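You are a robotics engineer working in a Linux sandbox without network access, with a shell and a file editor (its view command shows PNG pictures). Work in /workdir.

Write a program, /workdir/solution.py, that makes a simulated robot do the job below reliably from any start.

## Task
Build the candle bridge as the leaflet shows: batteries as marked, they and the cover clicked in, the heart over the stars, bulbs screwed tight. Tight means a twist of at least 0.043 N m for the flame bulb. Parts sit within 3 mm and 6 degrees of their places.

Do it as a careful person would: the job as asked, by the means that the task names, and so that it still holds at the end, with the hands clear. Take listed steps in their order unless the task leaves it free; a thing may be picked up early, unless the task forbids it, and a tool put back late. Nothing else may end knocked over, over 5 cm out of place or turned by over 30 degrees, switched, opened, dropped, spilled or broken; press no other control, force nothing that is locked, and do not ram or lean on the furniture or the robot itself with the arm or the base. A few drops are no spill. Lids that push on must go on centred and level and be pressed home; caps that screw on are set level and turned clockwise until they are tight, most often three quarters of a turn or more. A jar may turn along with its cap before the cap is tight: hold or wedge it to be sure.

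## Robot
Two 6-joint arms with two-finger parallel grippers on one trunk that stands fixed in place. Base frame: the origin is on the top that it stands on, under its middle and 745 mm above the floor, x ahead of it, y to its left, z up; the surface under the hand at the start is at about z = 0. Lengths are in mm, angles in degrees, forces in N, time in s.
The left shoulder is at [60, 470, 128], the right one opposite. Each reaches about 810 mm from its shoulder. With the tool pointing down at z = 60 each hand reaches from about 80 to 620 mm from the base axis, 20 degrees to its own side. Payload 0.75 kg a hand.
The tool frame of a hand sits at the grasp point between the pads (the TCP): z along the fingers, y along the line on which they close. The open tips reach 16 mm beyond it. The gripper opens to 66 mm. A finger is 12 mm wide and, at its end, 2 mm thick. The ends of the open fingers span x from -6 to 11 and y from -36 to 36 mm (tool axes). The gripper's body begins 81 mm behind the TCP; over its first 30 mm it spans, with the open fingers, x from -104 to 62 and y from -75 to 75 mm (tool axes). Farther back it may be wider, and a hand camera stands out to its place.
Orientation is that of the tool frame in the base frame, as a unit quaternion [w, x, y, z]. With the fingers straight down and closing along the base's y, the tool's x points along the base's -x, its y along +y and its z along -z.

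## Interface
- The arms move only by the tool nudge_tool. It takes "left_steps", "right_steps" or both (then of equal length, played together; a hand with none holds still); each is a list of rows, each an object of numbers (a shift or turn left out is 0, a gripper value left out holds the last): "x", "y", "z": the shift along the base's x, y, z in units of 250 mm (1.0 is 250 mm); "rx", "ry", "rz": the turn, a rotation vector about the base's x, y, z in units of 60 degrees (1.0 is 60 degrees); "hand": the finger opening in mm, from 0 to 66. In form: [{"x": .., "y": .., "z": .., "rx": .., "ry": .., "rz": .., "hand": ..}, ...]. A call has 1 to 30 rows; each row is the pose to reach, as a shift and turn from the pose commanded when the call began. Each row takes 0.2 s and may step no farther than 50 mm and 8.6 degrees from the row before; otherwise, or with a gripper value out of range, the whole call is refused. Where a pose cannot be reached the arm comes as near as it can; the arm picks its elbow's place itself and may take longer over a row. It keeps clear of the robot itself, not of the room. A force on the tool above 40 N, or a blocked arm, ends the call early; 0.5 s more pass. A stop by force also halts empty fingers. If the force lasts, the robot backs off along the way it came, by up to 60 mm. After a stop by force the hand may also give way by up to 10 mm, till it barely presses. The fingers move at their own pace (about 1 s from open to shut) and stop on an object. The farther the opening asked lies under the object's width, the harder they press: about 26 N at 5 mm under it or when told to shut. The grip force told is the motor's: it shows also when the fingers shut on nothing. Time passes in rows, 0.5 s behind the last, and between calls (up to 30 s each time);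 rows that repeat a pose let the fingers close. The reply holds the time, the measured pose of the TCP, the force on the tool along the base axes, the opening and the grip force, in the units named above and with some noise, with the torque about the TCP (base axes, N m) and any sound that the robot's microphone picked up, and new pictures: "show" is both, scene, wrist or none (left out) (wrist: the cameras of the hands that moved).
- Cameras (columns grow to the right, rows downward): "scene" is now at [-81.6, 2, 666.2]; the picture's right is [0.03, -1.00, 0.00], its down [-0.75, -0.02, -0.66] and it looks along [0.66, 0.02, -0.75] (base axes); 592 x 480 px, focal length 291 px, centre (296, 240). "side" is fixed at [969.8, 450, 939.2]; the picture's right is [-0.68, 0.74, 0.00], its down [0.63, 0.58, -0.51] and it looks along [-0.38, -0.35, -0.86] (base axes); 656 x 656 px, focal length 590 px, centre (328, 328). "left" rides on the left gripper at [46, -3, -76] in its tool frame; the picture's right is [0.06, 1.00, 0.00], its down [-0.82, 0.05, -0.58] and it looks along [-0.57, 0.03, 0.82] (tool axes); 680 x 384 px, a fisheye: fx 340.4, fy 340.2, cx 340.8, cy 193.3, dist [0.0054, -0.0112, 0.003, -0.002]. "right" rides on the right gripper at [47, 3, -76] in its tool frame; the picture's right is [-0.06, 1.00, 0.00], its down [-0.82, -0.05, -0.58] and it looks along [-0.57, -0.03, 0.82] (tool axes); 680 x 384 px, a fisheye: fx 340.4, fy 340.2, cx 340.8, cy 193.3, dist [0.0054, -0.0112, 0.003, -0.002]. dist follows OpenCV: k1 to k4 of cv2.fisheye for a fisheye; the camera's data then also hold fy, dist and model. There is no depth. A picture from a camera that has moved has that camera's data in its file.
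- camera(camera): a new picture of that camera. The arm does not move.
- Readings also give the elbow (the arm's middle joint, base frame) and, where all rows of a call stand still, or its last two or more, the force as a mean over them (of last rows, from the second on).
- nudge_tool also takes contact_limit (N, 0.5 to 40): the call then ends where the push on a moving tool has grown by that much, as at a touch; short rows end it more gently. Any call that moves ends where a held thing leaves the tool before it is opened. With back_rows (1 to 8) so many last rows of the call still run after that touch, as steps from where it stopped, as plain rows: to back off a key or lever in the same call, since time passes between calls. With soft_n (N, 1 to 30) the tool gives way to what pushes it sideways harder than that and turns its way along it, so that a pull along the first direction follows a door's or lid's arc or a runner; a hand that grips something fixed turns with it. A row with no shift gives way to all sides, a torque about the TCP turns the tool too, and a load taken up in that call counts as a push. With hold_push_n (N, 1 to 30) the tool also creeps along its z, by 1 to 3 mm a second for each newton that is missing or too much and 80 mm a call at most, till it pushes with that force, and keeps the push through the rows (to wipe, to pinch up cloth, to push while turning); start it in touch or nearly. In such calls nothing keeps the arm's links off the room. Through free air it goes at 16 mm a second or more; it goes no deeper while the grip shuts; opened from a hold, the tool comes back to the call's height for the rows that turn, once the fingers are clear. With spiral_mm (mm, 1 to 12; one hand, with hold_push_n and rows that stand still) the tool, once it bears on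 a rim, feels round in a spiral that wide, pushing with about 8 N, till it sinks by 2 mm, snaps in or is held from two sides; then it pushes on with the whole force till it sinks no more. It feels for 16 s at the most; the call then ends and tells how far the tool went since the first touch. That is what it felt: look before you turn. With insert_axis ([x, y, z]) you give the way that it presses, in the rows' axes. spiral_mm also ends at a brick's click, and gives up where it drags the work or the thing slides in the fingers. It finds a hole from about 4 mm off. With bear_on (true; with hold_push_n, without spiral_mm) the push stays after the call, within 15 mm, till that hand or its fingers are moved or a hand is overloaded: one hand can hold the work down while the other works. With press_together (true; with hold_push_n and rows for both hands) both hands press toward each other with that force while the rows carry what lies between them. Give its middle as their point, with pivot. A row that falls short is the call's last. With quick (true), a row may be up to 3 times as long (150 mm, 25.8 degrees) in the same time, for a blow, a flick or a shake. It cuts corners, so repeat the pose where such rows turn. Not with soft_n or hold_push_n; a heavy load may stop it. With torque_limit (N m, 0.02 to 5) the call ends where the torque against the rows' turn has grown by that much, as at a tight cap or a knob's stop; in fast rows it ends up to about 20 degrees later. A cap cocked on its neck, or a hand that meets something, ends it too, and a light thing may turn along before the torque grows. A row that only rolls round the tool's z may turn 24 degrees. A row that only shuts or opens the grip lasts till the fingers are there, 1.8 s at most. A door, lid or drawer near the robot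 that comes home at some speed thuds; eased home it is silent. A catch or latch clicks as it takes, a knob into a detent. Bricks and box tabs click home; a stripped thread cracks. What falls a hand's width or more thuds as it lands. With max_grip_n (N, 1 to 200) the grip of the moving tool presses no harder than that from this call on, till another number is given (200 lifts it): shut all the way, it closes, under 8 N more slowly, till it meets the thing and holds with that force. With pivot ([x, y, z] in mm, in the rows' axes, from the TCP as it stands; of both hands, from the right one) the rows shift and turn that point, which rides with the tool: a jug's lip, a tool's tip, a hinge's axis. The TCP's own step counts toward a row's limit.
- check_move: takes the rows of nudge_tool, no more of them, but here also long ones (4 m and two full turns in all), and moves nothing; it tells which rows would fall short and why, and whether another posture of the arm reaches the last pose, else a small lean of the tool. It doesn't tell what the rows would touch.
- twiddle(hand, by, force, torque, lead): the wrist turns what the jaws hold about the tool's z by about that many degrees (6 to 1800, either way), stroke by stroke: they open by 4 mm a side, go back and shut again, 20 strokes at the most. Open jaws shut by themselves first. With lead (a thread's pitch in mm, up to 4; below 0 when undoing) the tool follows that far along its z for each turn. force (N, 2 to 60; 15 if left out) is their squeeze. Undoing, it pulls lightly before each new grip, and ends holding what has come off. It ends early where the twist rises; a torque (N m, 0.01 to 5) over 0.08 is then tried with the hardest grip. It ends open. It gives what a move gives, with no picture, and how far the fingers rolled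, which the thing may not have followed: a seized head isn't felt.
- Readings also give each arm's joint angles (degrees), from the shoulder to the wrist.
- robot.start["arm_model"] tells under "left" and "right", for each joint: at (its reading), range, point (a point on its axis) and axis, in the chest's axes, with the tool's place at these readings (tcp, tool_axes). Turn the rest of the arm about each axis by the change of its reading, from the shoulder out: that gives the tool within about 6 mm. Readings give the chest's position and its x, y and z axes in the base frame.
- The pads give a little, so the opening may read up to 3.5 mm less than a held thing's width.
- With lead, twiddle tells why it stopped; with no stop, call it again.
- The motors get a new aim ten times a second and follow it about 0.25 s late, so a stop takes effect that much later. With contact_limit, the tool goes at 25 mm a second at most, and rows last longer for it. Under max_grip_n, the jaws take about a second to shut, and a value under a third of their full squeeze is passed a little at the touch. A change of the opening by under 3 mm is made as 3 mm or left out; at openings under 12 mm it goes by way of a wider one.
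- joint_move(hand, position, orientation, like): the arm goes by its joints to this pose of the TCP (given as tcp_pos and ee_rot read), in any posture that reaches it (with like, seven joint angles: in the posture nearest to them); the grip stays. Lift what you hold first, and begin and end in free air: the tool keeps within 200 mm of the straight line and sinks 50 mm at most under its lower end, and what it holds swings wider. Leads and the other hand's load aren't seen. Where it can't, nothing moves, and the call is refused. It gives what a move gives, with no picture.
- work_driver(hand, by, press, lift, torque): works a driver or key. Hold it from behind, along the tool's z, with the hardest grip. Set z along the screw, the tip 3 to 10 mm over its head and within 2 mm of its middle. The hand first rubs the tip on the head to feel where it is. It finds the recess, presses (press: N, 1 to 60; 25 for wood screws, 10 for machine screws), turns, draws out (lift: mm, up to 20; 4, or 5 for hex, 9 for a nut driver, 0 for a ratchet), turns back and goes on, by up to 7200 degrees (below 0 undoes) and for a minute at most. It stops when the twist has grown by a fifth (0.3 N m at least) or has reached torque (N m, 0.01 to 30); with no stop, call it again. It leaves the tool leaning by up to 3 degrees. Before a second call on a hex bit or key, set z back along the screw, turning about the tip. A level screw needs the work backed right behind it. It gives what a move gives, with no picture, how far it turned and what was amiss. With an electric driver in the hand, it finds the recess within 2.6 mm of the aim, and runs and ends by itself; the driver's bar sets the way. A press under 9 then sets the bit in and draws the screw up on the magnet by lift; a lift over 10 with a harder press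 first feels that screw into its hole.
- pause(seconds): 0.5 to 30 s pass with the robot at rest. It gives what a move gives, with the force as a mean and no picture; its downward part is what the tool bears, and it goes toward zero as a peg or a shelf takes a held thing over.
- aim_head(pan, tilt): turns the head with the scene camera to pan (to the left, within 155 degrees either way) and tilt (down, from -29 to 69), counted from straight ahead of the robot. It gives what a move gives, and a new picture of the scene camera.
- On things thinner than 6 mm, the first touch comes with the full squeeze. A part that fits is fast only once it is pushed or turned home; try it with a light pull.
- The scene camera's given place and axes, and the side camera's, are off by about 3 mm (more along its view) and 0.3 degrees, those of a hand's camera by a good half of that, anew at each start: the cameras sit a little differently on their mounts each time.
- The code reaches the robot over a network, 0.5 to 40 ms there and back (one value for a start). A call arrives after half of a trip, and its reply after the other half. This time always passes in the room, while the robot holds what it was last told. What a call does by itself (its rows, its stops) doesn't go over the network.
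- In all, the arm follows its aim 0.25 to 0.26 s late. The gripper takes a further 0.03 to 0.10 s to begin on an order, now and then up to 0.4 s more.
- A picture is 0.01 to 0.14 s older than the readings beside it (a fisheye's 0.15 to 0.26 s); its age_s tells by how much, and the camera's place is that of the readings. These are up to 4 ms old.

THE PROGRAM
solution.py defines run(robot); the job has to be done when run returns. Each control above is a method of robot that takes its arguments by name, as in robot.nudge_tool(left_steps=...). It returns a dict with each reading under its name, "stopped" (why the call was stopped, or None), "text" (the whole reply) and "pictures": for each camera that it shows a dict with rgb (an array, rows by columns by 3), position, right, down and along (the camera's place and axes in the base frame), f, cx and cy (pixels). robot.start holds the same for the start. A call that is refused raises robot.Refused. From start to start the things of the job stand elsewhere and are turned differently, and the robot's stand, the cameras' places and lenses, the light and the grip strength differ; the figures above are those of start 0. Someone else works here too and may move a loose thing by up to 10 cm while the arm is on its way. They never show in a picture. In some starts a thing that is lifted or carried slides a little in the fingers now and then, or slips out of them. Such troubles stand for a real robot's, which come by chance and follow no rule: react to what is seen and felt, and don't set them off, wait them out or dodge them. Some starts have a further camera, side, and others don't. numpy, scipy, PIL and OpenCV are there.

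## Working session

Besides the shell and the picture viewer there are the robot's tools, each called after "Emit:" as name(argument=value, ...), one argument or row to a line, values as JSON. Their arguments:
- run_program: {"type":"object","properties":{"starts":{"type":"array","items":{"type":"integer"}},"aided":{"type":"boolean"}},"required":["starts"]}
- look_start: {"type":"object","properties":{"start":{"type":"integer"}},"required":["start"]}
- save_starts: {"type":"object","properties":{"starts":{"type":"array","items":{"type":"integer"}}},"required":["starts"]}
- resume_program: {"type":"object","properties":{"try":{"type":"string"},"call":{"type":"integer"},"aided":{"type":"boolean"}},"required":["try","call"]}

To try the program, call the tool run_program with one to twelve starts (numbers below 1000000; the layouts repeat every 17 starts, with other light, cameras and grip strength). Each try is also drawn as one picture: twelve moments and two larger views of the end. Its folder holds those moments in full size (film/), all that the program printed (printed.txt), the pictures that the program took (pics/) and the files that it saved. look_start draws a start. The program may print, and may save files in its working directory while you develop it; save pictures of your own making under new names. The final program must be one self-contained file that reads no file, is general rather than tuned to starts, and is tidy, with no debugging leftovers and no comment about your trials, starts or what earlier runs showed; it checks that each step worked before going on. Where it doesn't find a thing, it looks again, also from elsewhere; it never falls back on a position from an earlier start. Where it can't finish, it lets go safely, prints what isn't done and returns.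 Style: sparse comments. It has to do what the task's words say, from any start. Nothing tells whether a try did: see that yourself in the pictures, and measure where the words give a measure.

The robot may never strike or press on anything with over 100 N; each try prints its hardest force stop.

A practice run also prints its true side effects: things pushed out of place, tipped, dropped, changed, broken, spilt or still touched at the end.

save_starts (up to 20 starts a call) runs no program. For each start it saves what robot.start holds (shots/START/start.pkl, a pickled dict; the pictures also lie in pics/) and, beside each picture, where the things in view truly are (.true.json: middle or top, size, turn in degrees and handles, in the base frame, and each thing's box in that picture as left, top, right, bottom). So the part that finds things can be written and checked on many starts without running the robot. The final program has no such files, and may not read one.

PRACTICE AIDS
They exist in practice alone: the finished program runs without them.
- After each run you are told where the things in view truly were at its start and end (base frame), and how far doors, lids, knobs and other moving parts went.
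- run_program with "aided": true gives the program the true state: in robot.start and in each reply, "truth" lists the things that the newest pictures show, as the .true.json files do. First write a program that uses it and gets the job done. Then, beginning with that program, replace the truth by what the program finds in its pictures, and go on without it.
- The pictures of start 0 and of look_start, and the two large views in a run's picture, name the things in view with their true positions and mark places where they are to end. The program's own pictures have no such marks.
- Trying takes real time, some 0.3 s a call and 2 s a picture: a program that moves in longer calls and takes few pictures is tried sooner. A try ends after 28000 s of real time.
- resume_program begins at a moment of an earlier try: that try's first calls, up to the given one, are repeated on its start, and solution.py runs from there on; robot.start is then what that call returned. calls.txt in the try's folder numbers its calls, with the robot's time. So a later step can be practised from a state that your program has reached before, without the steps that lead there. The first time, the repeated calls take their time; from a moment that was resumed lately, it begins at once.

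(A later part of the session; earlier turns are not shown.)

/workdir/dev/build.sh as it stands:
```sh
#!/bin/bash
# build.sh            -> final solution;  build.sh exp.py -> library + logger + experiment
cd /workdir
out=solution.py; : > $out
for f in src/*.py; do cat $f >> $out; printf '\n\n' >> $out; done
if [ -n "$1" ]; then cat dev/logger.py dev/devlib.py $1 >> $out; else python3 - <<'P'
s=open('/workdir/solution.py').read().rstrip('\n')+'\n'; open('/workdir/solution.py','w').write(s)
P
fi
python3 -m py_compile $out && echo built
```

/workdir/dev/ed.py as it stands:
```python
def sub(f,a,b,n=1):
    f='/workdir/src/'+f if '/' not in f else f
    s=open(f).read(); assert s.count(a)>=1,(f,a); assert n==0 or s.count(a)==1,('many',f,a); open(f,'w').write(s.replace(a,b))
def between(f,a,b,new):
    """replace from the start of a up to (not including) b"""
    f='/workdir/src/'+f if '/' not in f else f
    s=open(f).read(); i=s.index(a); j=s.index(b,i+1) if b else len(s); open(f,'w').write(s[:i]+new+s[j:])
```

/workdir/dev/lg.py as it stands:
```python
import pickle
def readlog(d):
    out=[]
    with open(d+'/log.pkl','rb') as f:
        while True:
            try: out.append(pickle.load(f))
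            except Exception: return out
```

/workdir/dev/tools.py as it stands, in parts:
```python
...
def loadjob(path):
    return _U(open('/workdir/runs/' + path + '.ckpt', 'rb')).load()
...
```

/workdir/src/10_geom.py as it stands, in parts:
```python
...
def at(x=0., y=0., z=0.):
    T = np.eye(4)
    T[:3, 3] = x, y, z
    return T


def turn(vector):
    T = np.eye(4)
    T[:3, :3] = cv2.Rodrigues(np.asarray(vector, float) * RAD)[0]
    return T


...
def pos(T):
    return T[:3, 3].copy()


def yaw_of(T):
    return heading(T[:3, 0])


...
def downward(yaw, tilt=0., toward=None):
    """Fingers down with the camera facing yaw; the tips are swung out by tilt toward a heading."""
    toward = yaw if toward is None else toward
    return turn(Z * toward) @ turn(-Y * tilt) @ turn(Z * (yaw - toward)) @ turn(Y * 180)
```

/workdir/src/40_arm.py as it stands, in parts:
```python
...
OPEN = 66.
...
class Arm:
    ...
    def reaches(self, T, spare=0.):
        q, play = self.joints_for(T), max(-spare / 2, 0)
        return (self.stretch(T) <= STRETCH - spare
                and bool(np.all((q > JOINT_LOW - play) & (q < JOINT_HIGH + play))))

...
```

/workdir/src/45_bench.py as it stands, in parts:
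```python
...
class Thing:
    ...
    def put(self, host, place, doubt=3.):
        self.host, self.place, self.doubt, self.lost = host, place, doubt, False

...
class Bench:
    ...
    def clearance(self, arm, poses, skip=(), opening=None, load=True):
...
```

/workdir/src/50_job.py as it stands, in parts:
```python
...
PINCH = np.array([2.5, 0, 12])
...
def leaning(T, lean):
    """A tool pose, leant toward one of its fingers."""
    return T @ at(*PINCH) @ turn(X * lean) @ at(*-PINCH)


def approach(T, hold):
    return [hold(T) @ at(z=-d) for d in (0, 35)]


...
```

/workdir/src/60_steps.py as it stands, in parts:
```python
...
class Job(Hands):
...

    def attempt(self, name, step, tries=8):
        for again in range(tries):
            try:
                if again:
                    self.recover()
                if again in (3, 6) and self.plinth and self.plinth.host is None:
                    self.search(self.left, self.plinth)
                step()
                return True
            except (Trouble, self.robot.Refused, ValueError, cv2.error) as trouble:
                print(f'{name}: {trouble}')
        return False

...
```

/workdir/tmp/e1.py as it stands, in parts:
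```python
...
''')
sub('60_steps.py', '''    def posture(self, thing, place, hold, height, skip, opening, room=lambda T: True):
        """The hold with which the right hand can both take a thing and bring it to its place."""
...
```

View /workdir/runs/044_start9/film.png

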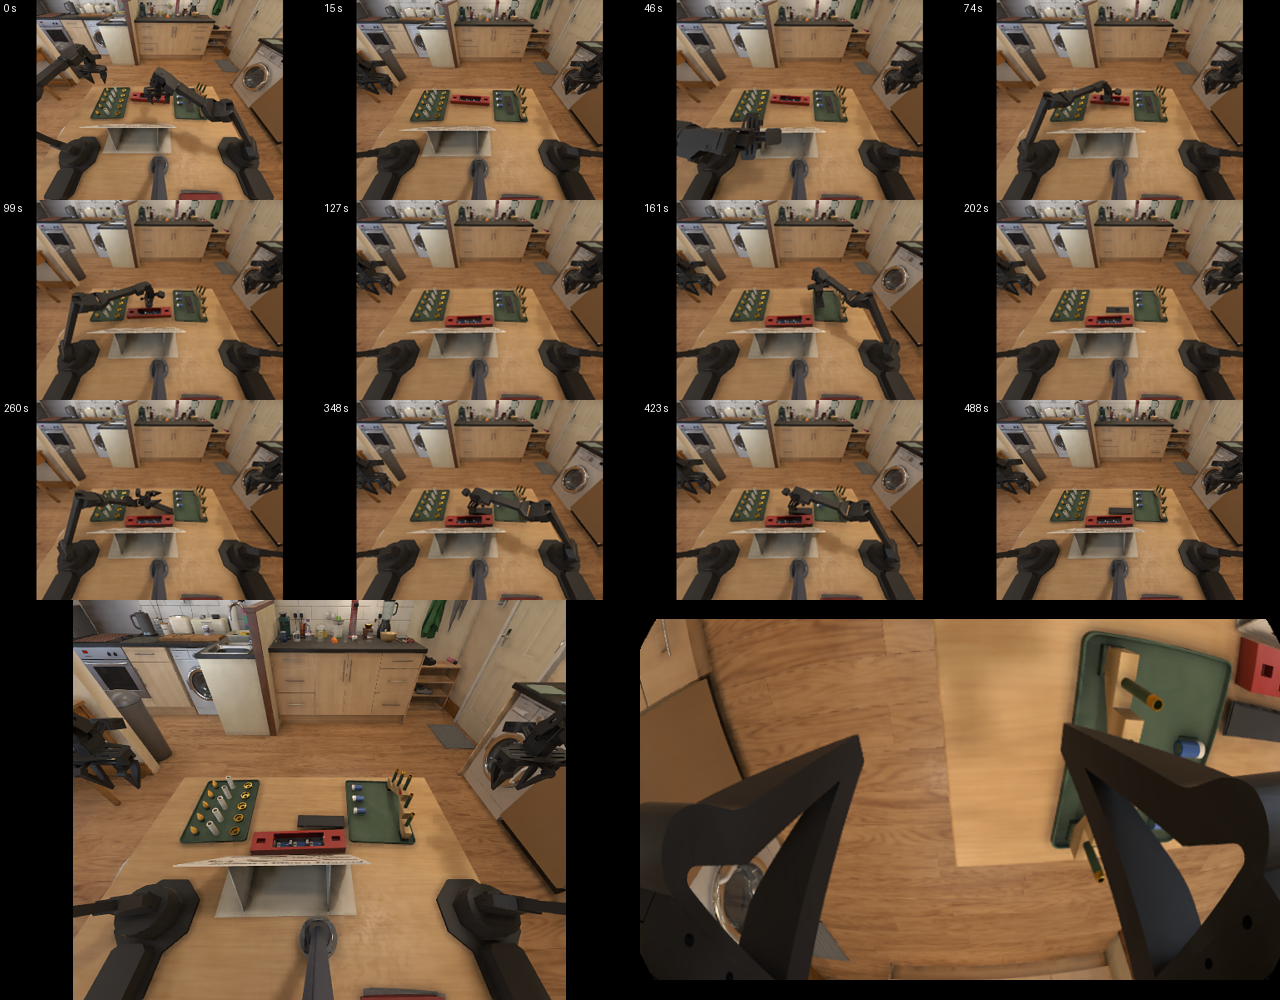

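```bash
cd /workdir; sed -n '/^14[0-9] /,+0p;/^15[0-9] /,+0p' runs/044_start9/notes.txt | cut -c1-170; sed -n 1,60p dev/tools.py; cat dev/mock4.py; grep -n "def hand_shape" -A22 src/20_shapes.py; grep -n "def hull" -A22 src/40_arm.py
```

```text
140    fit 25 recognise<search<locate 40/127 wk 0.25 moved [-40.6  -3.9  14.   -2.8   8.8   2.5]
140    fit 26 recognise<search<locate 132/168 wk 0.54 moved [-0.1 -4.6  8.1 -0.6  0.2 -0.9]
140    fit 27 recognise<search<locate 17/137 wk 0.03 moved [-34.7  -4.4  -4.   -1.6  -7.2  -7.8]
140    fit 28 recognise<search<locate 108/185 wk 0.37 moved [  7.  -27.1 -12.9 -19.   -5.3  -6.2]
140    fit 29 recognise<search<locate 11/66 wk 0.09 moved [-33.3  -1.4  -0.7   2.5  -6.1   5.8]
140    fit 30 recognise<search<locate 132/168 wk 0.54 moved [-0.1 55.2  8.1 -0.5  0.3 -0.9]
140    fit 31 recognise<search<locate 22/130 wk 0.14 moved [-17.1  -5.7   1.7   8.1   7.5 -20.8]
140    fit 32 recognise<search<locate 35/186 wk 0.18 moved [-7.9 -2.   2.6 -6.2 -6.5  4.8]
140    fit 33 recognise<search<locate 13/109 wk 0.09 moved [ -7.5 -20.5   3.8   2.5 -13.6   3.2]
140    fit 34 recognise<search<locate 18/108 wk 0.13 moved [ -7.1 -20.5   1.9   0.2  -2.   -2.9]
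140 choose overlook<recognise [54.5  0.   0. ]
141 travel<overlook<recognise miss [ 0.7 -0.6 -1.6] r [374.6 -29.9 101.4] F [-3.3 -4.   1.4] tq 0.03 open 65.5   
142    fit 35 recognise<search<locate 5/80 wk 0.04 moved [-13.7   5.6   0.9  -2.2  -0.1  22.5]
142    fit 36 recognise<search<locate 124/160 wk 0.51 moved [ 0.1 40.3  8.3 -0.5  0.5 -0.9]
142    fit 37 recognise<search<locate 26/107 wk 0.23 moved [-27.8  -1.1  -8.5  -3.5  -6.2  -0.6]
142    fit 38 recognise<search<locate 134/181 wk 0.26 moved [ 6.8 -6.4 -6.8 -0.1  0.4 -0.8]
142 choose overlook<locate [-90.   0.   0.]
145 travel<overlook<locate miss [-0.3 -0.4 -0.8] r [366.7  -0.2 112.6] F [ 5.6  8.5 -1.1] tq 0.03 open 65.5   
146    fit 39 fit<sight<need 112/149 wk 0.44 moved [-0.2 -0.4  0.1  0.4 -0.3  0.2] cam [ 0.  0. -0.  0. -0. -0.]
146    fit 40 take_cover<fit_cover<<module> 0/36 wk 0.02 moved [0. 0. 0. 0. 0. 0.]
146 choose overlook<locate [54.5  4.   0. ]
149 travel<overlook<locate miss [-0.5 -1.6 -1.1] r [378.3 -24.  101.6] F [ 6.2  8.6 -2. ] tq -0.02 open 65.5   
150    fit 41 fit<sight<locate 115/118 wk 0.62 moved [ 3.7  6.1 -5.6 -0.   0.4  0. ] cam [-0.3 -0.5  0.4 -0.   0.  -0. ]
150 TROUBLE choose<turn_cover<take_cover<fit_cover the right arm finds no posture for it
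150 TROUBLE choose<turn_cover<take_cover<fit_cover the left arm finds no posture for it
150 TROUBLE turn_cover<take_cover<fit_cover<<module> the cover lies where no hand gets at it
152 choose overlook<locate [177.8   0.    0. ]
155 travel<overlook<locate miss [-0.2  0.1  5. ] r [ 474.2 -330.6  288.9] F [16.9  5.5  9.3] tq 0.02 open 65.5   
156    fit 42 fit<sight<locate 284/300 wk 0.84 moved [-0.1 -0.2 -0.   0.   0.  -0. ] cam [-0.2  0.1  0.4 -0.  -0.2  0. ]
156 choose overlook<locate [55.3  8.   0. ]
159 travel<overlook<locate miss [0.3 1.  2.2] r [369.4  13.9  96.5] F [-3.5 -6.1  1.4] tq -0.00 open 65.5   
import sys,glob,pickle,json,time
sys.path.insert(0,'/workdir/dev')
from lg import readlog
import os
for _f in sorted(glob.glob('/workdir/'+os.environ.get('SRC','src')+'/*.py')): exec(compile(open(_f).read(),_f,'exec'))
np.set_printoptions(precision=2,suppress=True,linewidth=220)
COL=[(0,0,255),(255,255,255),(255,0,255),(255,128,0),(0,255,255),(0,255,0),(255,255,0),(200,255,200),(128,128,255)]
def draw(view,items,s=1,gamma=.75,text=None,block=False):
    im=(255*(view.rgb[:,:,::-1]/255.)**gamma).astype(np.uint8)
    if block:
        g=np.stack(np.meshgrid(np.arange(im.shape[1]*1.),np.arange(im.shape[0]*1.)),-1)[::2,::2]
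        m=view.clear(view.rays(g.reshape(-1,2))@view.pose[:3,:3]*200).reshape(g.shape[:2]).astype(np.uint8)
        cs,_=cv2.findContours(m,cv2.RETR_LIST,cv2.CHAIN_APPROX_NONE); cv2.drawContours(im,[c*2 for c in cs],-1,(0,255,0),1)
    if s!=1: im=cv2.resize(im,None,fx=s,fy=s,interpolation=cv2.INTER_CUBIC)
    for it in items:
        if isinstance(it,Fit): shape,T=it.shape,inv(it.camera)@it.pose
        else: shape,T=it[0],inv(view.pose)@it[1]
        p,o,k=shape.edges(pos(inv(T))); q=carry(T,p); ok=view.clear(q)
        for u,kk in zip(view.pixels(q[ok]),k[ok]): cv2.circle(im,tuple(int(v) for v in np.round(((u+.5)*s-.5)*8)),8,(0,255,0) if isinstance(it,Fit) else COL[kk],-1,cv2.LINE_AA,3)
    if text: cv2.putText(im,text,(3,14),0,.5,(0,0,0),3); cv2.putText(im,text,(3,14),0,.5,(255,255,255),1)
    return im
def sheet(ims,cols,name='/workdir/tmp/a.png'):
    H=max(i.shape[0] for i in ims);W=max(i.shape[1] for i in ims)
    ims=[cv2.copyMakeBorder(i,0,H-i.shape[0],0,W-i.shape[1],0) for i in ims]
    while len(ims)%cols: ims.append(ims[0]*0)
    cv2.imwrite(name,np.vstack([np.hstack(ims[i:i+cols]) for i in range(0,len(ims),cols)]))
def rect_im(view,T,xr,yr,s=4,gamma=.7):
    x,y=np.meshgrid(np.arange(xr[0],xr[1],1/s),np.arange(yr[1],yr[0],-1/s))
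    uv=view.project(carry(T,np.stack([x,y,0*x],-1))).astype(np.float32)
    im=np.clip(cv2.remap(view.rgb[:,:,::-1].copy(),uv[...,0],uv[...,1],cv2.INTER_CUBIC),0,255); im=(255*(im/255.)**gamma).astype(np.uint8)
    st=5 if s>=6 else 10
    for v in range(int(np.ceil(xr[0]/st)*st),int(xr[1]),st):
        a=int((v-xr[0])*s); cv2.line(im,(a,0),(a,6),(0,255,0))
        if v%(2*st)==0: cv2.putText(im,str(v),(a-8,18),0,.35,(0,255,0))
    for v in range(int(np.ceil(yr[0]/st)*st),int(yr[1]),st):
        a=int((yr[1]-v)*s); cv2.line(im,(0,a),(6,a),(0,255,0)); cv2.putText(im,str(v),(8,a+3),0,.35,(0,255,0))
    return im

from scipy.spatial import cKDTree
def refine(make,theta,obs,sigma=3.,iters=6,reach0=5,verbose=True):
    """obs: list of (view, pose, slack, camera, extra); make(theta, extra)->Shape"""
    theta=np.array(theta,float); t0=theta.copy(); sigma=np.broadcast_to(sigma,theta.shape); fits=[None]*len(obs)
    for it in range(iters):
        H=np.diag(1/sigma**2); g=-(theta-t0)/sigma**2; reach=max(2.5,reach0-it); tot=[0,0]
        for i,(v,pose,sl,cam,extra) in enumerate(obs):
            sh=make(theta,extra)
            if fits[i] is None: fits[i]=Fit(v,sh,pose,sl,cam)
            f=fits[i]; f.shape=sh; f._refine(reach); f._refine(reach); f.camera,f.pose=f._poses(f.z)
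            q,out,kind,moves=f._edges(f.z)
            if len(q)<8: continue
            off,sure=f._offsets(q,out,kind,reach); mm=v.mm_per_px(q); tot[0]+=f.matched; tot[1]+=f.seen
            Jz=np.einsum('ni,nik->nk',out,moves)/mm[:,None]; T=inv(f.camera)@f.pose; Jt=[]
            for j in range(len(theta)):
                t=theta.copy(); t[j]+=.01; p=carry(T,make(t,extra).edges(pos(inv(T)))[0]); d,k=cKDTree(p).query(q)
                Jt.append(np.where(d<.05,((p[k]-q)*out).sum(1),0)/.01/mm)
            Jt=np.array(Jt).T; sp=reach/4; w=sure/(1+(off/sp)**2)**2/(1.5*sp)**2
            A=Jz.T@(w[:,None]*Jz)+np.eye(Jz.shape[1]); B=Jz.T@(w[:,None]*Jt); gz=Jz.T@(w*off)-f.z
            H+=Jt.T@(w[:,None]*Jt)-B.T@np.linalg.solve(A,B); g+=Jt.T@(w*off)-B.T@np.linalg.solve(A,gz)
        theta+=np.linalg.solve(H,g)*1.3
        if verbose: print(it,theta,tot)
"""Kinematic dry run: perfect arms, fits that return their prior.  mock.py layouts [-v] [-p dx]"""
import sys; sys.path.insert(0,'/workdir/dev')
import tools; from tools import *
G=vars(tools); np.set_printoptions(precision=0)
L=pickle.load(open('/workdir/tmp/layouts.pkl','rb')); START=pickle.load(open('/workdir/shots/0/start.pkl','rb'))
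V='-v' in sys.argv; DX=float(sys.argv[sys.argv.index('-p')+1]) if '-p' in sys.argv else 0
SEED=int(sys.argv[sys.argv.index('-s')+1]) if '-s' in sys.argv else 0
def who(k=2,n=2):
    f=sys._getframe(k); o=[]
    while f and len(o)<n:
        if f.f_code.co_name not in('<lambda>','fit','<listcomp>','<genexpr>'): o.append(f.f_code.co_name)
        f=f.f_back
    return '<'.join(o)
class Robot:
    start=START
    class Refused(Exception): pass
    def camera(s,camera): return {'pictures':START['pictures']}
    def aim_head(s,**k): return {'pictures':START['pictures']}
S={}
def note(*a): S['notes'].append(' '.join(map(str,a)))
def finit(s,view,shape,pose,slack,camera=True,search=True):
    s.view,s.shape,s.prior,s.slack=view,shape,pose,slack; s.doubt=view.doubt if camera else np.zeros((6,0)); s.k=s.doubt.shape[1]
    s.basis=np.c_[-lever(pos(pose)-pos(view.pose))@s.doubt,slack]; s.z=np.zeros(s.basis.shape[1]); s.information=np.eye(len(s.z))
    s.seen=len(s._edges(s.z)[0]); s.matched=int(.8*s.seen); s.share=s.weakest=.8; s.camera,s.pose=view.pose,pose
    w=who(2,2)
    if w.startswith('take_cover') and S.get('over'): s.share=0
    if 'check_thread' in w and S.pop('shift',0): s.pose=up(pose,7); S['turn']=0; note('OUT')
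    if V or s.seen<25: note('seen',w,s.seen)
Fit.__init__=finit
G['contrast']=lambda v,m,T,a,b:(note('hidden',who()) if min(v.clear(carry(inv(v.pose)@T,p)).mean() for p in(a,b))<.9 else None,1.)[1]
def put(a,T): a.q=a.joints_for(T); a.command=T
def follow(a,poses):
    job=S['job']; S['rows']+=len(poses)+5
    if not all(a.reaches(T,-5) for T in poses): note('UNREACH',who(2,3),max(a.stretch(T) for T in poses).__round__(),a.joints_for(poses[-1]))
    w=who(2,3)
    if w.startswith('travel'):
        c=job.clearance(a,poses)
        if a.held and a.held.kind in('cover','arch','battery'): note(a.held.kind+' z',max(T[2,3] for T in poses).round(),'c',c.min().round())
        if V or c.min()<3 or 'face' in w and c[-1]<25: note('clear',w,'%.0f end %.0f'%(c.min(),c[-1]),*(['stretch %.0f'%a.stretch(poses[-1]),a.joints_for(poses[-1])] if V else []))
    put(a,poses[-1]); return True
def fingers(a,o,**k):
    if o==0:
        f=sys._getframe(1).f_locals; o=f.get('width',19.4)-1
    a.opening=o
def bear(a,T,force,rows=3):
    if force>=8: a.snapped=True
    return True
def roll(a,x):
    a.q=a.q+np.r_[0,0,0,0,0,x]; S['rows']+=5+abs(x)/8
    if abs(a.q[5])>174: note('ROLL LIMIT',a.q[5].round())
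    if a.opening<21:
        S['turn']+=x
        if '-o' in sys.argv and not S.get('out'): S['out']=1; S['shift']=1
Arm.follow=follow; Arm.settle=lambda a,T,*x,**k:put(a,T); Arm.fingers=fingers; Arm.bear=bear; Arm.roll=roll; Arm.rest=lambda a:None
Arm.find_fingertips=lambda a:None; Arm.twist=property(lambda a:.14 if S['turn']>1080 else .035)
def spot(j,kind,shape,view=None):
    old=[t for t in j.things if t.kind==kind]
    return old[0].pose if old else shifted(S['L'][{'plinth':'P','left tray':'L','right tray':'R','leaflet':'F'}[kind]],(DX*(kind=='plinth'),0,0))
Hands.spot=spot
def search(j,arm,t):
    if t.kind=='plinth': return
    t.put(None,flat(*pos(t.pose)[:2],0,rng.uniform(0,360))@RESTS.get('fallen '+t.kind,RESTS.get(t.kind))); t.askew=True; note('found',pos(t.pose))
Hands.search=search
_choose=Bench.choose
def choose(j,arm,*a,**k):
    r=_choose(j,arm,*a,**k); w=who(2,1)
    if w not in('overlook','peer'): note(w[:6],list(r.keywords.values()) if isinstance(r,partial) else (pos(r) if np.ndim(r)==2 else r))
    return r
Bench.choose=choose
_stroke=Job.stroke
def stroke(j,arm,length,free):
    if free>=THREAD-181: note(arm.side,'stroke',round(length),'tilt',round(180-lean_of(arm.pose)))
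    return _stroke(j,arm,length,free)
Job.stroke=stroke

import copy,io,contextlib
_move=Hands.move
def move(j,arm,t,hold,width,goal):
    if width==60: S['info']='%s%d,%d/%d'%(arm.side[0],hold.keywords['tilt'],hold.keywords['lean'],lean_of(goal)); S['over']=0
    _move(j,arm,t,hold,width,goal)
Hands.move=move
def search(j,arm,t):
    if t.kind!='plinth': t.put(None,t.pose); t.askew=True
Hands.search=search
def free(job,t,T,m=0):
    pts=carry(T,np.vstack(t.shape.corners)); pts=np.vstack([pts,(pts+pts.mean(0))/2])
    return job.obstacles(job.left,[t,*job.arms],pts,50).gap(pts).min()>m
def lie(job,t,p,yaw): return flat(*p[:2],job.ground(t,np.r_[p[:2],0]),yaw)@RESTS[t.kind]
def sample(job,t,how):
    P=job.plinth.pose; R=job.trays[1].pose
    while True:
        flip=180*rng.integers(2)
        if how=='wall': T=lie(job,t,carry(P,(rng.uniform(-140,150),-51.4,0)),yaw_of(P)+flip)
        elif how=='rim':
            k=rng.integers(3)
            T=lie(job,t,carry(R,[(rng.uniform(-120,120),125+9,0),(rng.uniform(-120,120),125-21,0),(-170+21,rng.uniform(30,90),0)][k]),yaw_of(R)+flip+90*(k==2))
        elif how=='twin':
            o=job.cells[2 if t is job.cells[1] or rng.integers(2) else 1]; T=o.pose@at(rng.uniform(-12,12),26.4*rng.choice([-1,1]))@turn(Z*flip)
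        else:
            p=pos(t.pose)+(pos(P)-pos(t.pose))*rng.uniform(0,1)+rng.normal(size=3)*30+(40,0,0); T=lie(job,t,p,rng.uniform(0,360))
        if free(job,t,T) and T[0,3]>P[0,3]+30: return T
for n in map(int,sys.argv[1].split(',')):
    rng=np.random.default_rng(n+100*SEED); S.update(L=L[n],rows=0,notes=[],turn=0); job=S['job']=Job(Robot())
    for a in job.arms: a.errors[:6]=rng.normal(size=6)*[1,.6,.8,2,1.5,1.5]; a.covariance*=.01
    out=[]
    for name,step in job.steps():
        if name=='heart': break
        if name.split()[0] in('battery','cover'):
            for how in (['any']*10 if name=='cover' else []):
                j=copy.deepcopy(job); S['job']=j; S['notes']=[]
                t=j.cover if name=='cover' else j.cells[int(name[-1])-1]
                t.put(None,up(sample(j,t,how),13)); t.askew=True; S['over']=1; T=t.pose; t0=time.time()
                with contextlib.redirect_stdout(io.StringIO()) as txt: ok=j.attempt(name,dict(j.steps())[name],4)
                k=txt.getvalue().count('\n')
                out.append('%s:%s(%.0fs)'%(S.pop('info','-'),k if ok else 'FAIL',time.time()-t0))
                if '-n' in sys.argv: print(S['notes'])
                if not ok: print('  ',n,name,how,pos(T),round(yaw_of(T)),set(txt.getvalue().split('\n')),S['notes'][-3:])
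            S['job']=job
        job.attempt(name,step,3)
    print(n,' '.join(out),flush=True)
164:    def hull(self, T, opening=None, load=True):
165-        """Centres and radii of balls that stand for the forearm, the gripper and what it holds."""
166-        elbow, wrist, _ = (pos(self.base @ frame) for frame in links(joints(inv(self.base) @ T)))
167-        arm = np.vstack([np.linspace(elbow, wrist, 8), np.linspace(wrist, carry(T, -Z * 135), 3)[1:]])
168-        hand = hand_points(self.opening if opening is None else opening)
169-        if self.held and load:
170-            hand = np.vstack([hand, carry(self.held.place, np.vstack(self.held.shape.corners))])
171-        return np.vstack([arm, carry(T, hand)]), np.r_[np.full(len(arm), 38.), np.zeros(len(hand))]
172-
173-    def elbow_room(self, T, points):
174-        q = joints(inv(self.base) @ T)
175-        return UPPER_ARM.gap(carry(inv(self.base @ turn(Z * q[0]) @ turn(Y * q[1])), points)).min()
176-
177-    # ---- seeing
178-
179-    def look(self):
180-        picture = self.robot.camera(camera=self.side)['pictures'][self.side]
181-        view = View(picture)
182-        view.pose, self.view = self._camera(self.errors), view
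183-        view.blocker = Shape().add(finger_shape(self.opening), inv(self.mount))
184-        view.slopes_of_camera = np.array([twist_between(view.pose, self._camera(self.errors + d * 1e-3)) * 1e3
185-                                          for d in np.eye(18)]).T
186-        J = view.slopes_of_camera
```

```bash
cd /workdir; cat > tmp/q.py <<'E'
import sys; sys.path.insert(0,'/workdir/dev')
from tools import *
job=loadjob('044_start9/flipped') if 'loadjob' in globals() else None
P=job.plinth.pose; cover=job.cover
print(pos(P),yaw_of(P),pos(cover.pose),yaw_of(cover.pose))
def by_edges(T, end, tilt, lean):
    return leaning(T @ turn(Z * end) @ at(-60, 0, 5) @ turn(X * 180) @ downward(180, -tilt) @ at(*-PINCH), lean)
for gap in (0,5,10,15,20,25):
  for z in (10,15):
    T=P@at(-75,-68-gap,z)@turn(X*180); cover.put(None,T)
    best={}
    for arm in job.arms:
        for lean,tilt,end in product((0,8,-8,14,-14,20,-20),range(40,-11,-10),(0,180)):
            ps=approach(T,partial(by_edges,end=end,tilt=tilt,lean=lean))
            if all(arm.reaches(p,8) for p in ps):
                c=job.clearance(arm,ps,[cover,*job.arms],OPEN).min()
                best[abs(lean)]=max(best.get(abs(lean),-99),c)
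    print(gap,z,{k:round(v,1) for k,v in best.items()})
E
python3 tmp/q.py; grep -n "^def " dev/tools.py
```

```text
[297.01  74.77  -0.03] 90.9006605447631 [400.  15.   4.] -90.00000000000001
0 10 {0: np.float64(-4.6), 8: np.float64(-4.4), 14: np.float64(-5.2), 20: np.float64(-8.0)}
0 15 {0: np.float64(-4.5), 8: np.float64(-4.7), 14: np.float64(-4.8), 20: np.float64(-4.4)}
5 10 {0: np.float64(-3.9), 8: np.float64(-4.6), 14: np.float64(-5.2), 20: np.float64(-8.0)}
5 15 {0: np.float64(-3.9), 8: np.float64(-4.6), 14: np.float64(-4.0), 20: np.float64(-3.8)}
10 10 {0: np.float64(-3.8), 8: np.float64(-2.4), 14: np.float64(-5.2), 20: np.float64(-8.0)}
10 15 {0: np.float64(-3.8), 8: np.float64(-2.4), 14: np.float64(-0.8), 20: np.float64(-3.1)}
15 10 {0: np.float64(-3.5), 8: np.float64(-3.1), 14: np.float64(-5.2), 20: np.float64(-8.0)}
15 15 {0: np.float64(-3.5), 8: np.float64(-3.1), 14: np.float64(-0.2), 20: np.float64(-3.0)}
20 10 {0: np.float64(-1.3), 8: np.float64(-1.5), 14: np.float64(-5.2), 20: np.float64(-8.0)}
20 15 {0: np.float64(-1.3), 8: np.float64(1.9), 14: np.float64(-0.2), 20: np.float64(-3.0)}
25 10 {0: np.float64(-3.8), 8: np.float64(-1.5), 14: np.float64(-5.2), 20: np.float64(-8.0)}
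25 15 {0: np.float64(-0.0), 8: np.float64(3.5), 14: np.float64(-0.2), 20: np.float64(-3.0)}
8:def draw(view,items,s=1,gamma=.75,text=None,block=False):
22:def sheet(ims,cols,name='/workdir/tmp/a.png'):
27:def rect_im(view,T,xr,yr,s=4,gamma=.7):
40:def refine(make,theta,obs,sigma=3.,iters=6,reach0=5,verbose=True):
66:def loadjob(path):
72:def views(run, job, side):
78:def resid(f,s=2,gamma=.6,gain=6):
```

View /workdir/runs/044_start9/fit041.jpg

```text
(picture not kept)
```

```bash
cd /workdir; cat > tmp/e.py <<'E'
import sys; sys.path.insert(0,'dev')
from ed import sub
sub('60_steps.py', """        def by_edges(T, end, tilt, lean):
            return leaning(T @ turn(Z * end) @ at(-60, 0, 5) @ turn(X * 180) @ downward(180, -tilt) @ at(*-PINCH), lean)
        holds = [partial(by_edges, end=end, tilt=tilt, lean=lean)
                 for lean, tilt, end in product((0, 8, -8), range(40, -11, -5), (0, 180))]
""", """        def by_edges(T, end, depth, tilt, lean):
            T = T @ turn(Z * end) @ at(-60, 0, depth) @ turn(X * 180)
            return leaning(T @ downward(180, -tilt) @ at(*-PINCH), lean)
        holds = [partial(by_edges, end=end, depth=depth, tilt=tilt, lean=lean)
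                 for depth, lean, tilt, end in product((5, 1), (0, 8, -8, 14, -14), range(40, -11, -5), (0, 180))]
""")
sub('60_steps.py', "def attempt(self, name, step, tries=8):", "def attempt(self, name, step, tries=10):")
sub('60_steps.py', "if again in (3, 6) and", "if again in (3, 6, 9) and")
E
python3 tmp/e.py; (timeout 500 python3 dev/mock4.py 9,2 & timeout 500 python3 dev/mock4.py 4,10; wait) 2>&1 | cut -c1-330; grep -n "TRUTH\|GAVE\|CHECKPOINT" runs/044_start9/notes.txt; tail -3 runs/044_start9/calls.txt; sed -n 262,300p runs/044_start2/notes.txt | cut -c1-10 >/dev/null; grep -n "" runs/044_start2/notes.txt | sed -n '/^[0-9]*:266 /,/^[0-9]*:313 /p' | cut -d: -f2- | cut -c1-170
```

```text
9 r-5,-8/70:1(5s) r40,0/50:1(5s) r5,0/60:1(6s) r15,0/60:1(5s) r5,0/60:1(7s) r10,0/60:1(6s) r10,0/60:1(5s) r-10,-8/70:1(5s) l0,0/70:1(9s) r0,0/70:1(5s)
4 r10,0/60:1(6s) r30,0/50:1(6s) l5,-8/60:1(10s) r40,0/50:1(4s) r-5,-8/70:1(9s) r25,0/50:1(5s) r30,0/50:1(5s) r0,0/70:1(8s) r40,8/50:1(5s) r40,0/50:1(4s)
2 r-10,8/78:1(7s) r0,14/70:1(8s) r-5,0/70:1(5s) r15,0/60:1(6s) r-5,0/70:1(4s) r5,0/60:1(5s) r15,0/60:1(4s) r5,-14/60:1(6s) r15,0/60:1(6s) r-5,0/70:1(9s)
10 r40,0/50:1(7s) r0,0/70:1(7s) r-5,0/70:1(8s) r40,0/50:1(6s) r40,0/50:1(9s) r10,0/60:1(7s) r10,0/60:1(7s) r-10,0/70:1(6s) l-10,8/70:1(9s) r10,0/60:1(5s)
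88:TRUTH laid [([406.0, 14.0, 11.0], 90.0, 0)]
89:CHECKPOINT laid call 98 t 184.5 cpu 9
118:TRUTH flipped []
119:CHECKPOINT flipped call 133 t 272.4 cpu 14
213 481.2 s joint_move
214 481.9 s joint_move
215 488.0 s nudge_tool
266 fingers 0 r [573.9   1.4  24.2] F [3.1 2.4 3.9] tq 0.01 open 10.9   
267 glide<go<take_cover miss [-0.2 -0.4 -5.8] r [559.3 -14.5  52.3] F [19.2 17.5 -2.5] tq 0.04 open 10.9 held [562.9 -10.9  30.1]  
268 travel<take_cover<fit_cover miss [ 0.7  0.2 -3.9] r [558.4 -15.7 121.1] F [ 4.5  4.3 -5.9] tq -0.07 open 10.9 held [561.9 -12.2  98.9]  
269 travel<face<observe miss [ 1.8 -1.   1.4] l [455.3 154.3 167.1] F [-10.7   7.2  -3.1] tq 0.05 open 66.0   
270    fit 100 fit<sight<need 314/362 wk 0.75 moved [-4.5  1.3 -0.  -0.  -0.   0.2] cam [ 0.4 -0.1  0.6  0.2  0.1  0.2]
271 travel<bring<fit_cover miss [ 0.3 -0.4 -2.8] r [323.7  44.1  83.2] F [ 9.  13.4 -2.6] tq 0.07 open 10.9 held [323.7  49.4  61.1]  
272    fit 101 fit<watch<align 162/225 wk 0.61 moved [-0.2  0.2 -0.   0.   0.   0. ] cam [ 0.1 -0.2  0.1 -0.  -0.  -0. ]
272    fit 102 fit<watch<align 118/138 wk 0.84 moved [0.6 2.6 4.  0.7 1.5 0.1]
273 travel<face<observe miss [-0.3  0.2  0.4] l [365.9 242.2 184.7] F [10.8 -6.   2.6] tq -0.07 open 66.0   
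274    fit 103 fit<watch<align 111/112 wk 0.96 moved [ 0.2  0.  -0.  -0.   0.  -0. ] cam [ 0.3 -0.4  0.8  0.2 -0.  -0.1]
274    fit 104 fit<watch<align 77/153 wk 0.46 moved [ 1.4  2.6  2.2  0.1 -0.2 -0.3]
274    fit 105 fit<watch<align 119/143 wk 0.81 moved [-1.1  2.7  2.3 -0.1 -2.   0. ]
275 glide<go<align miss [ 0.2 -1.1 -0. ] r [325.6  39.5  71.3] F [0.5 0.8 4. ] tq 0.08 open 10.9 held [323.8  48.9  54. ]  
281 settle True [-0.  -0.1  0.6  0.  -0.  -0.1] r [325.3  40.5  72. ] F [ 4.9  7.6 -0.5] tq -0.05 open 10.9 held [323.5  49.7  54.6]  
282    fit 106 fit<watch<align 91/98 wk 0.88 moved [ 0.3  0.1  0.  -0.   0.   0. ] cam [-0.4  0.1 -0.3  0.1 -0.  -0.1]
282    fit 107 fit<watch<align 129/143 wk 0.85 moved [-0.4 -1.  -2.2 -0.3  0.  -0.1]
283 glide<go<align miss [-0.1 -0.6 -0.6] r [325.4  40.3  72. ] F [ 2.8  5.  -1.1] tq -0.04 open 10.9 held [323.5  49.3  53.3]  
284 settle True [ 0.  -0.1 -0.6  0.1 -0.2  0.2] r [325.5  40.8  72. ] F [ 5.1  7.7 -0.6] tq 0.10 open 10.9 held [323.6  49.8  53.4]  
285 glide<fit_cover<<module> miss [ 0.1 -0.6  3.2] r [325.5  40.2  66.8] F [-1.5 -2.1  5.2] tq 0.13 open 10.9 held [323.7  49.3  48.2]  
286 bear 2 r [325.6  39.8  65.5] F [-1.3 -2.4  3.7] tq -0.03 open 10.9 held [323.8  48.8  46.9]  
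287 bear 4 r [325.   39.4  64.2] F [-1.3 -1.7  6.2] tq 0.12 open 10.9 held [323.2  48.4  45.6]  
288 bear 8 r [325.1  39.5  64.1] F [ 1.1  0.4 12.6] tq 0.06 open 10.9 held [323.2  48.5  45.5]  
289 bear 12 r [325.   39.5  64.1] F [-0.6 -0.9 16.4] tq 0.05 open 10.9 held [323.1  48.5  45.5]  
290 bear 16 r [325.1  39.5  64. ] F [-4.4 -6.4 18.9] tq 0.01 open 10.9 held [323.2  48.5  45.4]  
291 bear 20 r [325.1  39.6  64. ] F [ 0.8  0.8 23.2] tq 0.06 open 10.9 held [323.2  48.6  45.4]  
292 bear 24 r [325.1  39.5  63.9] F [ 3.3  4.7 28.5] tq 0.16 open 10.9 held [323.2  48.6  45.3]  
293 bear 28 r [325.1  39.6  63.9] F [ 5.1  7.  33.9] tq 0.06 open 10.9 held [323.2  48.6  45.3]  
293 TROUBLE fit_cover<<module> the cover did not click in
cover: the cover did not click in
296 glide<withdraw<recover miss [ 0.2 -0.5 -1.8] r [325.4  39.   86.3] F [ 1.5  2.2 -7.1] tq -0.05 open 10.6 held [323.4  48.   67.7]  
297 travel<face<observe miss [0.1 0.3 1.4] l [448.8 157.4 167. ] F [-14.2   9.4  -5.4] tq 0.03 open 66.0   
298    fit 108 fit<sight<need 201/245 wk 0.79 moved [ 0.8 -0.4 -0.  -0.   0.  -0.2] cam [-0.6 -0.   1.3 -0.  -0.6 -0. ]
299 travel<bring<fit_cover miss [0.9 0.7 2. ] r [327.1  41.1  84.6] F [-0.6 -1.8  3. ] tq 0.06 open 10.6 held [325.3  50.2  66. ]  
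300    fit 109 fit<watch<align 190/221 wk 0.80 moved [ 0.2  0.1 -0.  -0.   0.   0. ] cam [-0.3 -0.2  0.8 -0.  -0.2 -0. ]
300    fit 110 fit<watch<align 132/150 wk 0.80 moved [ 3.8 -1.1 -5.8 -1.6  0.1 -0.2]
301 travel<face<observe miss [-0.7  0.4 -0.6] l [366.9 241.9 183.7] F [10.6 -5.6  2.7] tq -0.04 open 66.0   
302    fit 111 fit<watch<align 124/131 wk 0.93 moved [ 0.1  0.5  0.  -0.  -0.   0.1] cam [-0.1 -0.4 -0.   0.2  0.  -0.1]
302    fit 112 fit<watch<align 129/150 wk 0.32 moved [-4.2 -3.  -4.2 -0.5  0.2  0.1]
303 glide<go<align miss [ 0.9 -1.4 -3.9] r [326.2  40.9  76.9] F [ 8.3 12.6 -3.2] tq 0.05 open 10.6 held [325.2  47.9  50. ]  
305 settle True [-0.3 -0.1  0.3  0.1 -0.   0.2] r [325.   42.2  81.2] F [-0.7 -0.7 -1.1] tq 0.07 open 10.6 held [324.   49.4  54.3]  
306    fit 113 fit<watch<align 93/96 wk 0.93 moved [ 0.1  0.4  0.  -0.  -0.  -0. ] cam [-0.3 -0.2 -0.1  0.2  0.  -0. ]
306    fit 114 fit<watch<align 142/152 wk 0.83 moved [ 0.4  2.   1.5 -0.   0.1 -0.1]
307 glide<go<align miss [-0.   0.2  0.6] r [325.1  42.2  81.3] F [ 1.7  2.5 -0.8] tq -0.03 open 10.6 held [324.2  49.7  54.6]  
307 settle True [-0.   0.2  0.6  0.1  0.   0.1] r [325.1  42.2  81.3] F [ 1.7  2.5 -0.8] tq -0.03 open 10.6 held [324.2  49.7  54.6]  
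308 glide<fit_cover<<module> miss [ 0.2 -0.4  0.2] r [325.3  41.7  71.9] F [0.6 0.3 3.7] tq 0.07 open 10.6 held [324.6  49.1  45.2]  
309 bear 2 r [325.1  41.6  69.9] F [0.1 1.2 3.1] tq 0.03 open 10.6 held [324.3  49.1  43.1]  
310 bear 4 r [325.1  41.5  69.3] F [-1.  -2.2  6.6] tq -0.07 open 10.6 held [324.4  48.9  42.6]  
311 bear 8 r [325.1  41.8  69.2] F [ 3.3  4.6 12.8] tq 0.12 open 10.6 held [324.3  49.2  42.5]  
312 HEARD snap
312 bear 12 r [325.2  42.   68.1] F [ 3.7  5.8 14.9] tq 0.10 open 10.6 held [324.4  49.5  41.4]  snap
314 fingers 30 r [325.2  41.9  68.4] F [ 2.   3.  -1.1] tq -0.05 open 29.7   
315 glide<go<fit_cover miss [ 0.2 -0.7 -1.7] r [324.9  15.9 103.9] F [ 7.7 11.5 -3.4] tq -0.09 open 29.7   
316    fit 115 fit<sight<need 323/336 wk 0.89 moved [ 0.3 -0.5  0.   0.  -0.   0. ] cam [-0.2  0.2 -0.2  0.   0.  -0. ]
316    fit 116 fit<offset<fit_cover 193/202 wk 0.78 moved [ 0.1  0.   0.1  0.1 -0.4 -0.2]
316 OFFSET cover [ 0.1  0.   0.1  0.1 -0.4 -0.2]
318 travel<park<set_back miss [-1.2  0.7  1.2] l [308.8 508.3 301.2] F [ 0.6 -0.4 -6. ] tq -0.02 open 66.0   
319 fingers 35.7 r [323.5  14.5 104.4] F [ 3.3  5.  -3.7] tq -0.08 open 35.6   
321 travel<park<set_back miss [-2.   0.3 -0.1] r [ 308.  -507.3  299.9] F [ 6.8 -0.3  3. ] tq 0.05 open 35.6   
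RESULT [True, True]
```

```bash
cd /workdir; (timeout 560 python3 dev/mock.py 0,9,14 -q -o & timeout 560 python3 dev/mock.py 3,11,7 -q; wait) 2>&1 | cut -c1-220 | tail -30; dev/build.sh; awk 'length>120' solution.py | wc -l; python3 -m pyflakes solution.py 2>&1 | head; grep -n "open(\|pickle\|truth\|imwrite\|print(" solution.py; sed -n 1,22p solution.py
```

```text
=== layout 0
 | plinth: carry_ 22 | cell 1: postur [0, 0]; battery z 94.0 c 25.0 | cell 2: postur [0, 8]; battery z 92.0 c 16.0 | cell 3: postur [0, 24]; battery z 92.0 c 18.0 | cover: postur [0, 8]; take_c -12; cover z 125.0 c 27.0;
=== layout 9
 | plinth: draw_p (0, 4); carry_ 0 | markings: clear travel<face<read_plinth 20 end 20 | cell 1: postur [0, 0]; battery z 91.0 c 18.0 | cell 2: postur [0, 12]; battery z 92.0 c 20.0 | cell 3: postur [0, 28]; battery z 96
=== layout 14
 | plinth: carry_ 10 | cell 1: postur [0, 0]; battery z 94.0 c 25.0 | cell 2: postur [0, 8]; battery z 92.0 c 19.0 | cell 3: postur [0, 24]; battery z 92.0 c 18.0 | cover: postur [0, 10]; take_c -12; cover z 125.0 c 27.0
=== layout 3
 | plinth: draw_p (0, 4); carry_ 6 | cell 1: postur [0, 0]; battery z 94.0 c 25.0 | cell 2: postur [0, 6]; battery z 92.0 c 20.0 | cell 3: postur [0, 22]; battery z 92.0 c 18.0 | cover: postur [0, 8]; take_c -12; cover z
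=== layout 11
 | plinth: draw_p (0, 12); carry_ 6 | markings: clear travel<face<read_plinth 7 end 7 | cell 1: postur [0, 0]; battery z 95.0 c 25.0 | cell 2: postur [0, 10]; battery z 92.0 c 19.0 | cell 3: postur [0, 26]; battery z 91.
=== layout 7
 | plinth: draw_p (0, 10); carry_ 4 | markings: clear travel<face<read_plinth 9 end 9 | cell 1: postur [0, 0]; battery z 91.0 c 17.0 | cell 2: postur [0, 8]; battery z 92.0 c 19.0 | cell 3: postur [0, 24]; battery z 92.0
built
0
python3.13: No module named pyflakes
841:        """The distance from shoulder to wrist, as the motors would read it, or in truth if that is more."""
2171:                print(f'{name}: {trouble}')
2177:                print(f'the {arm.side} hand still holds the {arm.held.kind}')
2184:    print(f'not done: {failed} and all steps after it' if failed else 'the candle bridge is built')
"""Builds the advent candle bridge: batteries, cover, arch, drip rings, sleeves, bulbs.

Parts are located by fitting their edges in the hand cameras. The same fits calibrate each arm, whose
readings are off by degrees. Lengths are in mm and angles in degrees; poses are 4x4 matrices.
"""
from functools import partial
from itertools import product

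import cv2
import numpy as np
from scipy.ndimage import gaussian_filter1d
from scipy.spatial import ConvexHull
from scipy.spatial.transform import Rotation

X, Y, Z = np.eye(3)
RAD = np.pi / 180


class Trouble(Exception):
    """A step went wrong in a way that calls for a fresh look."""
```

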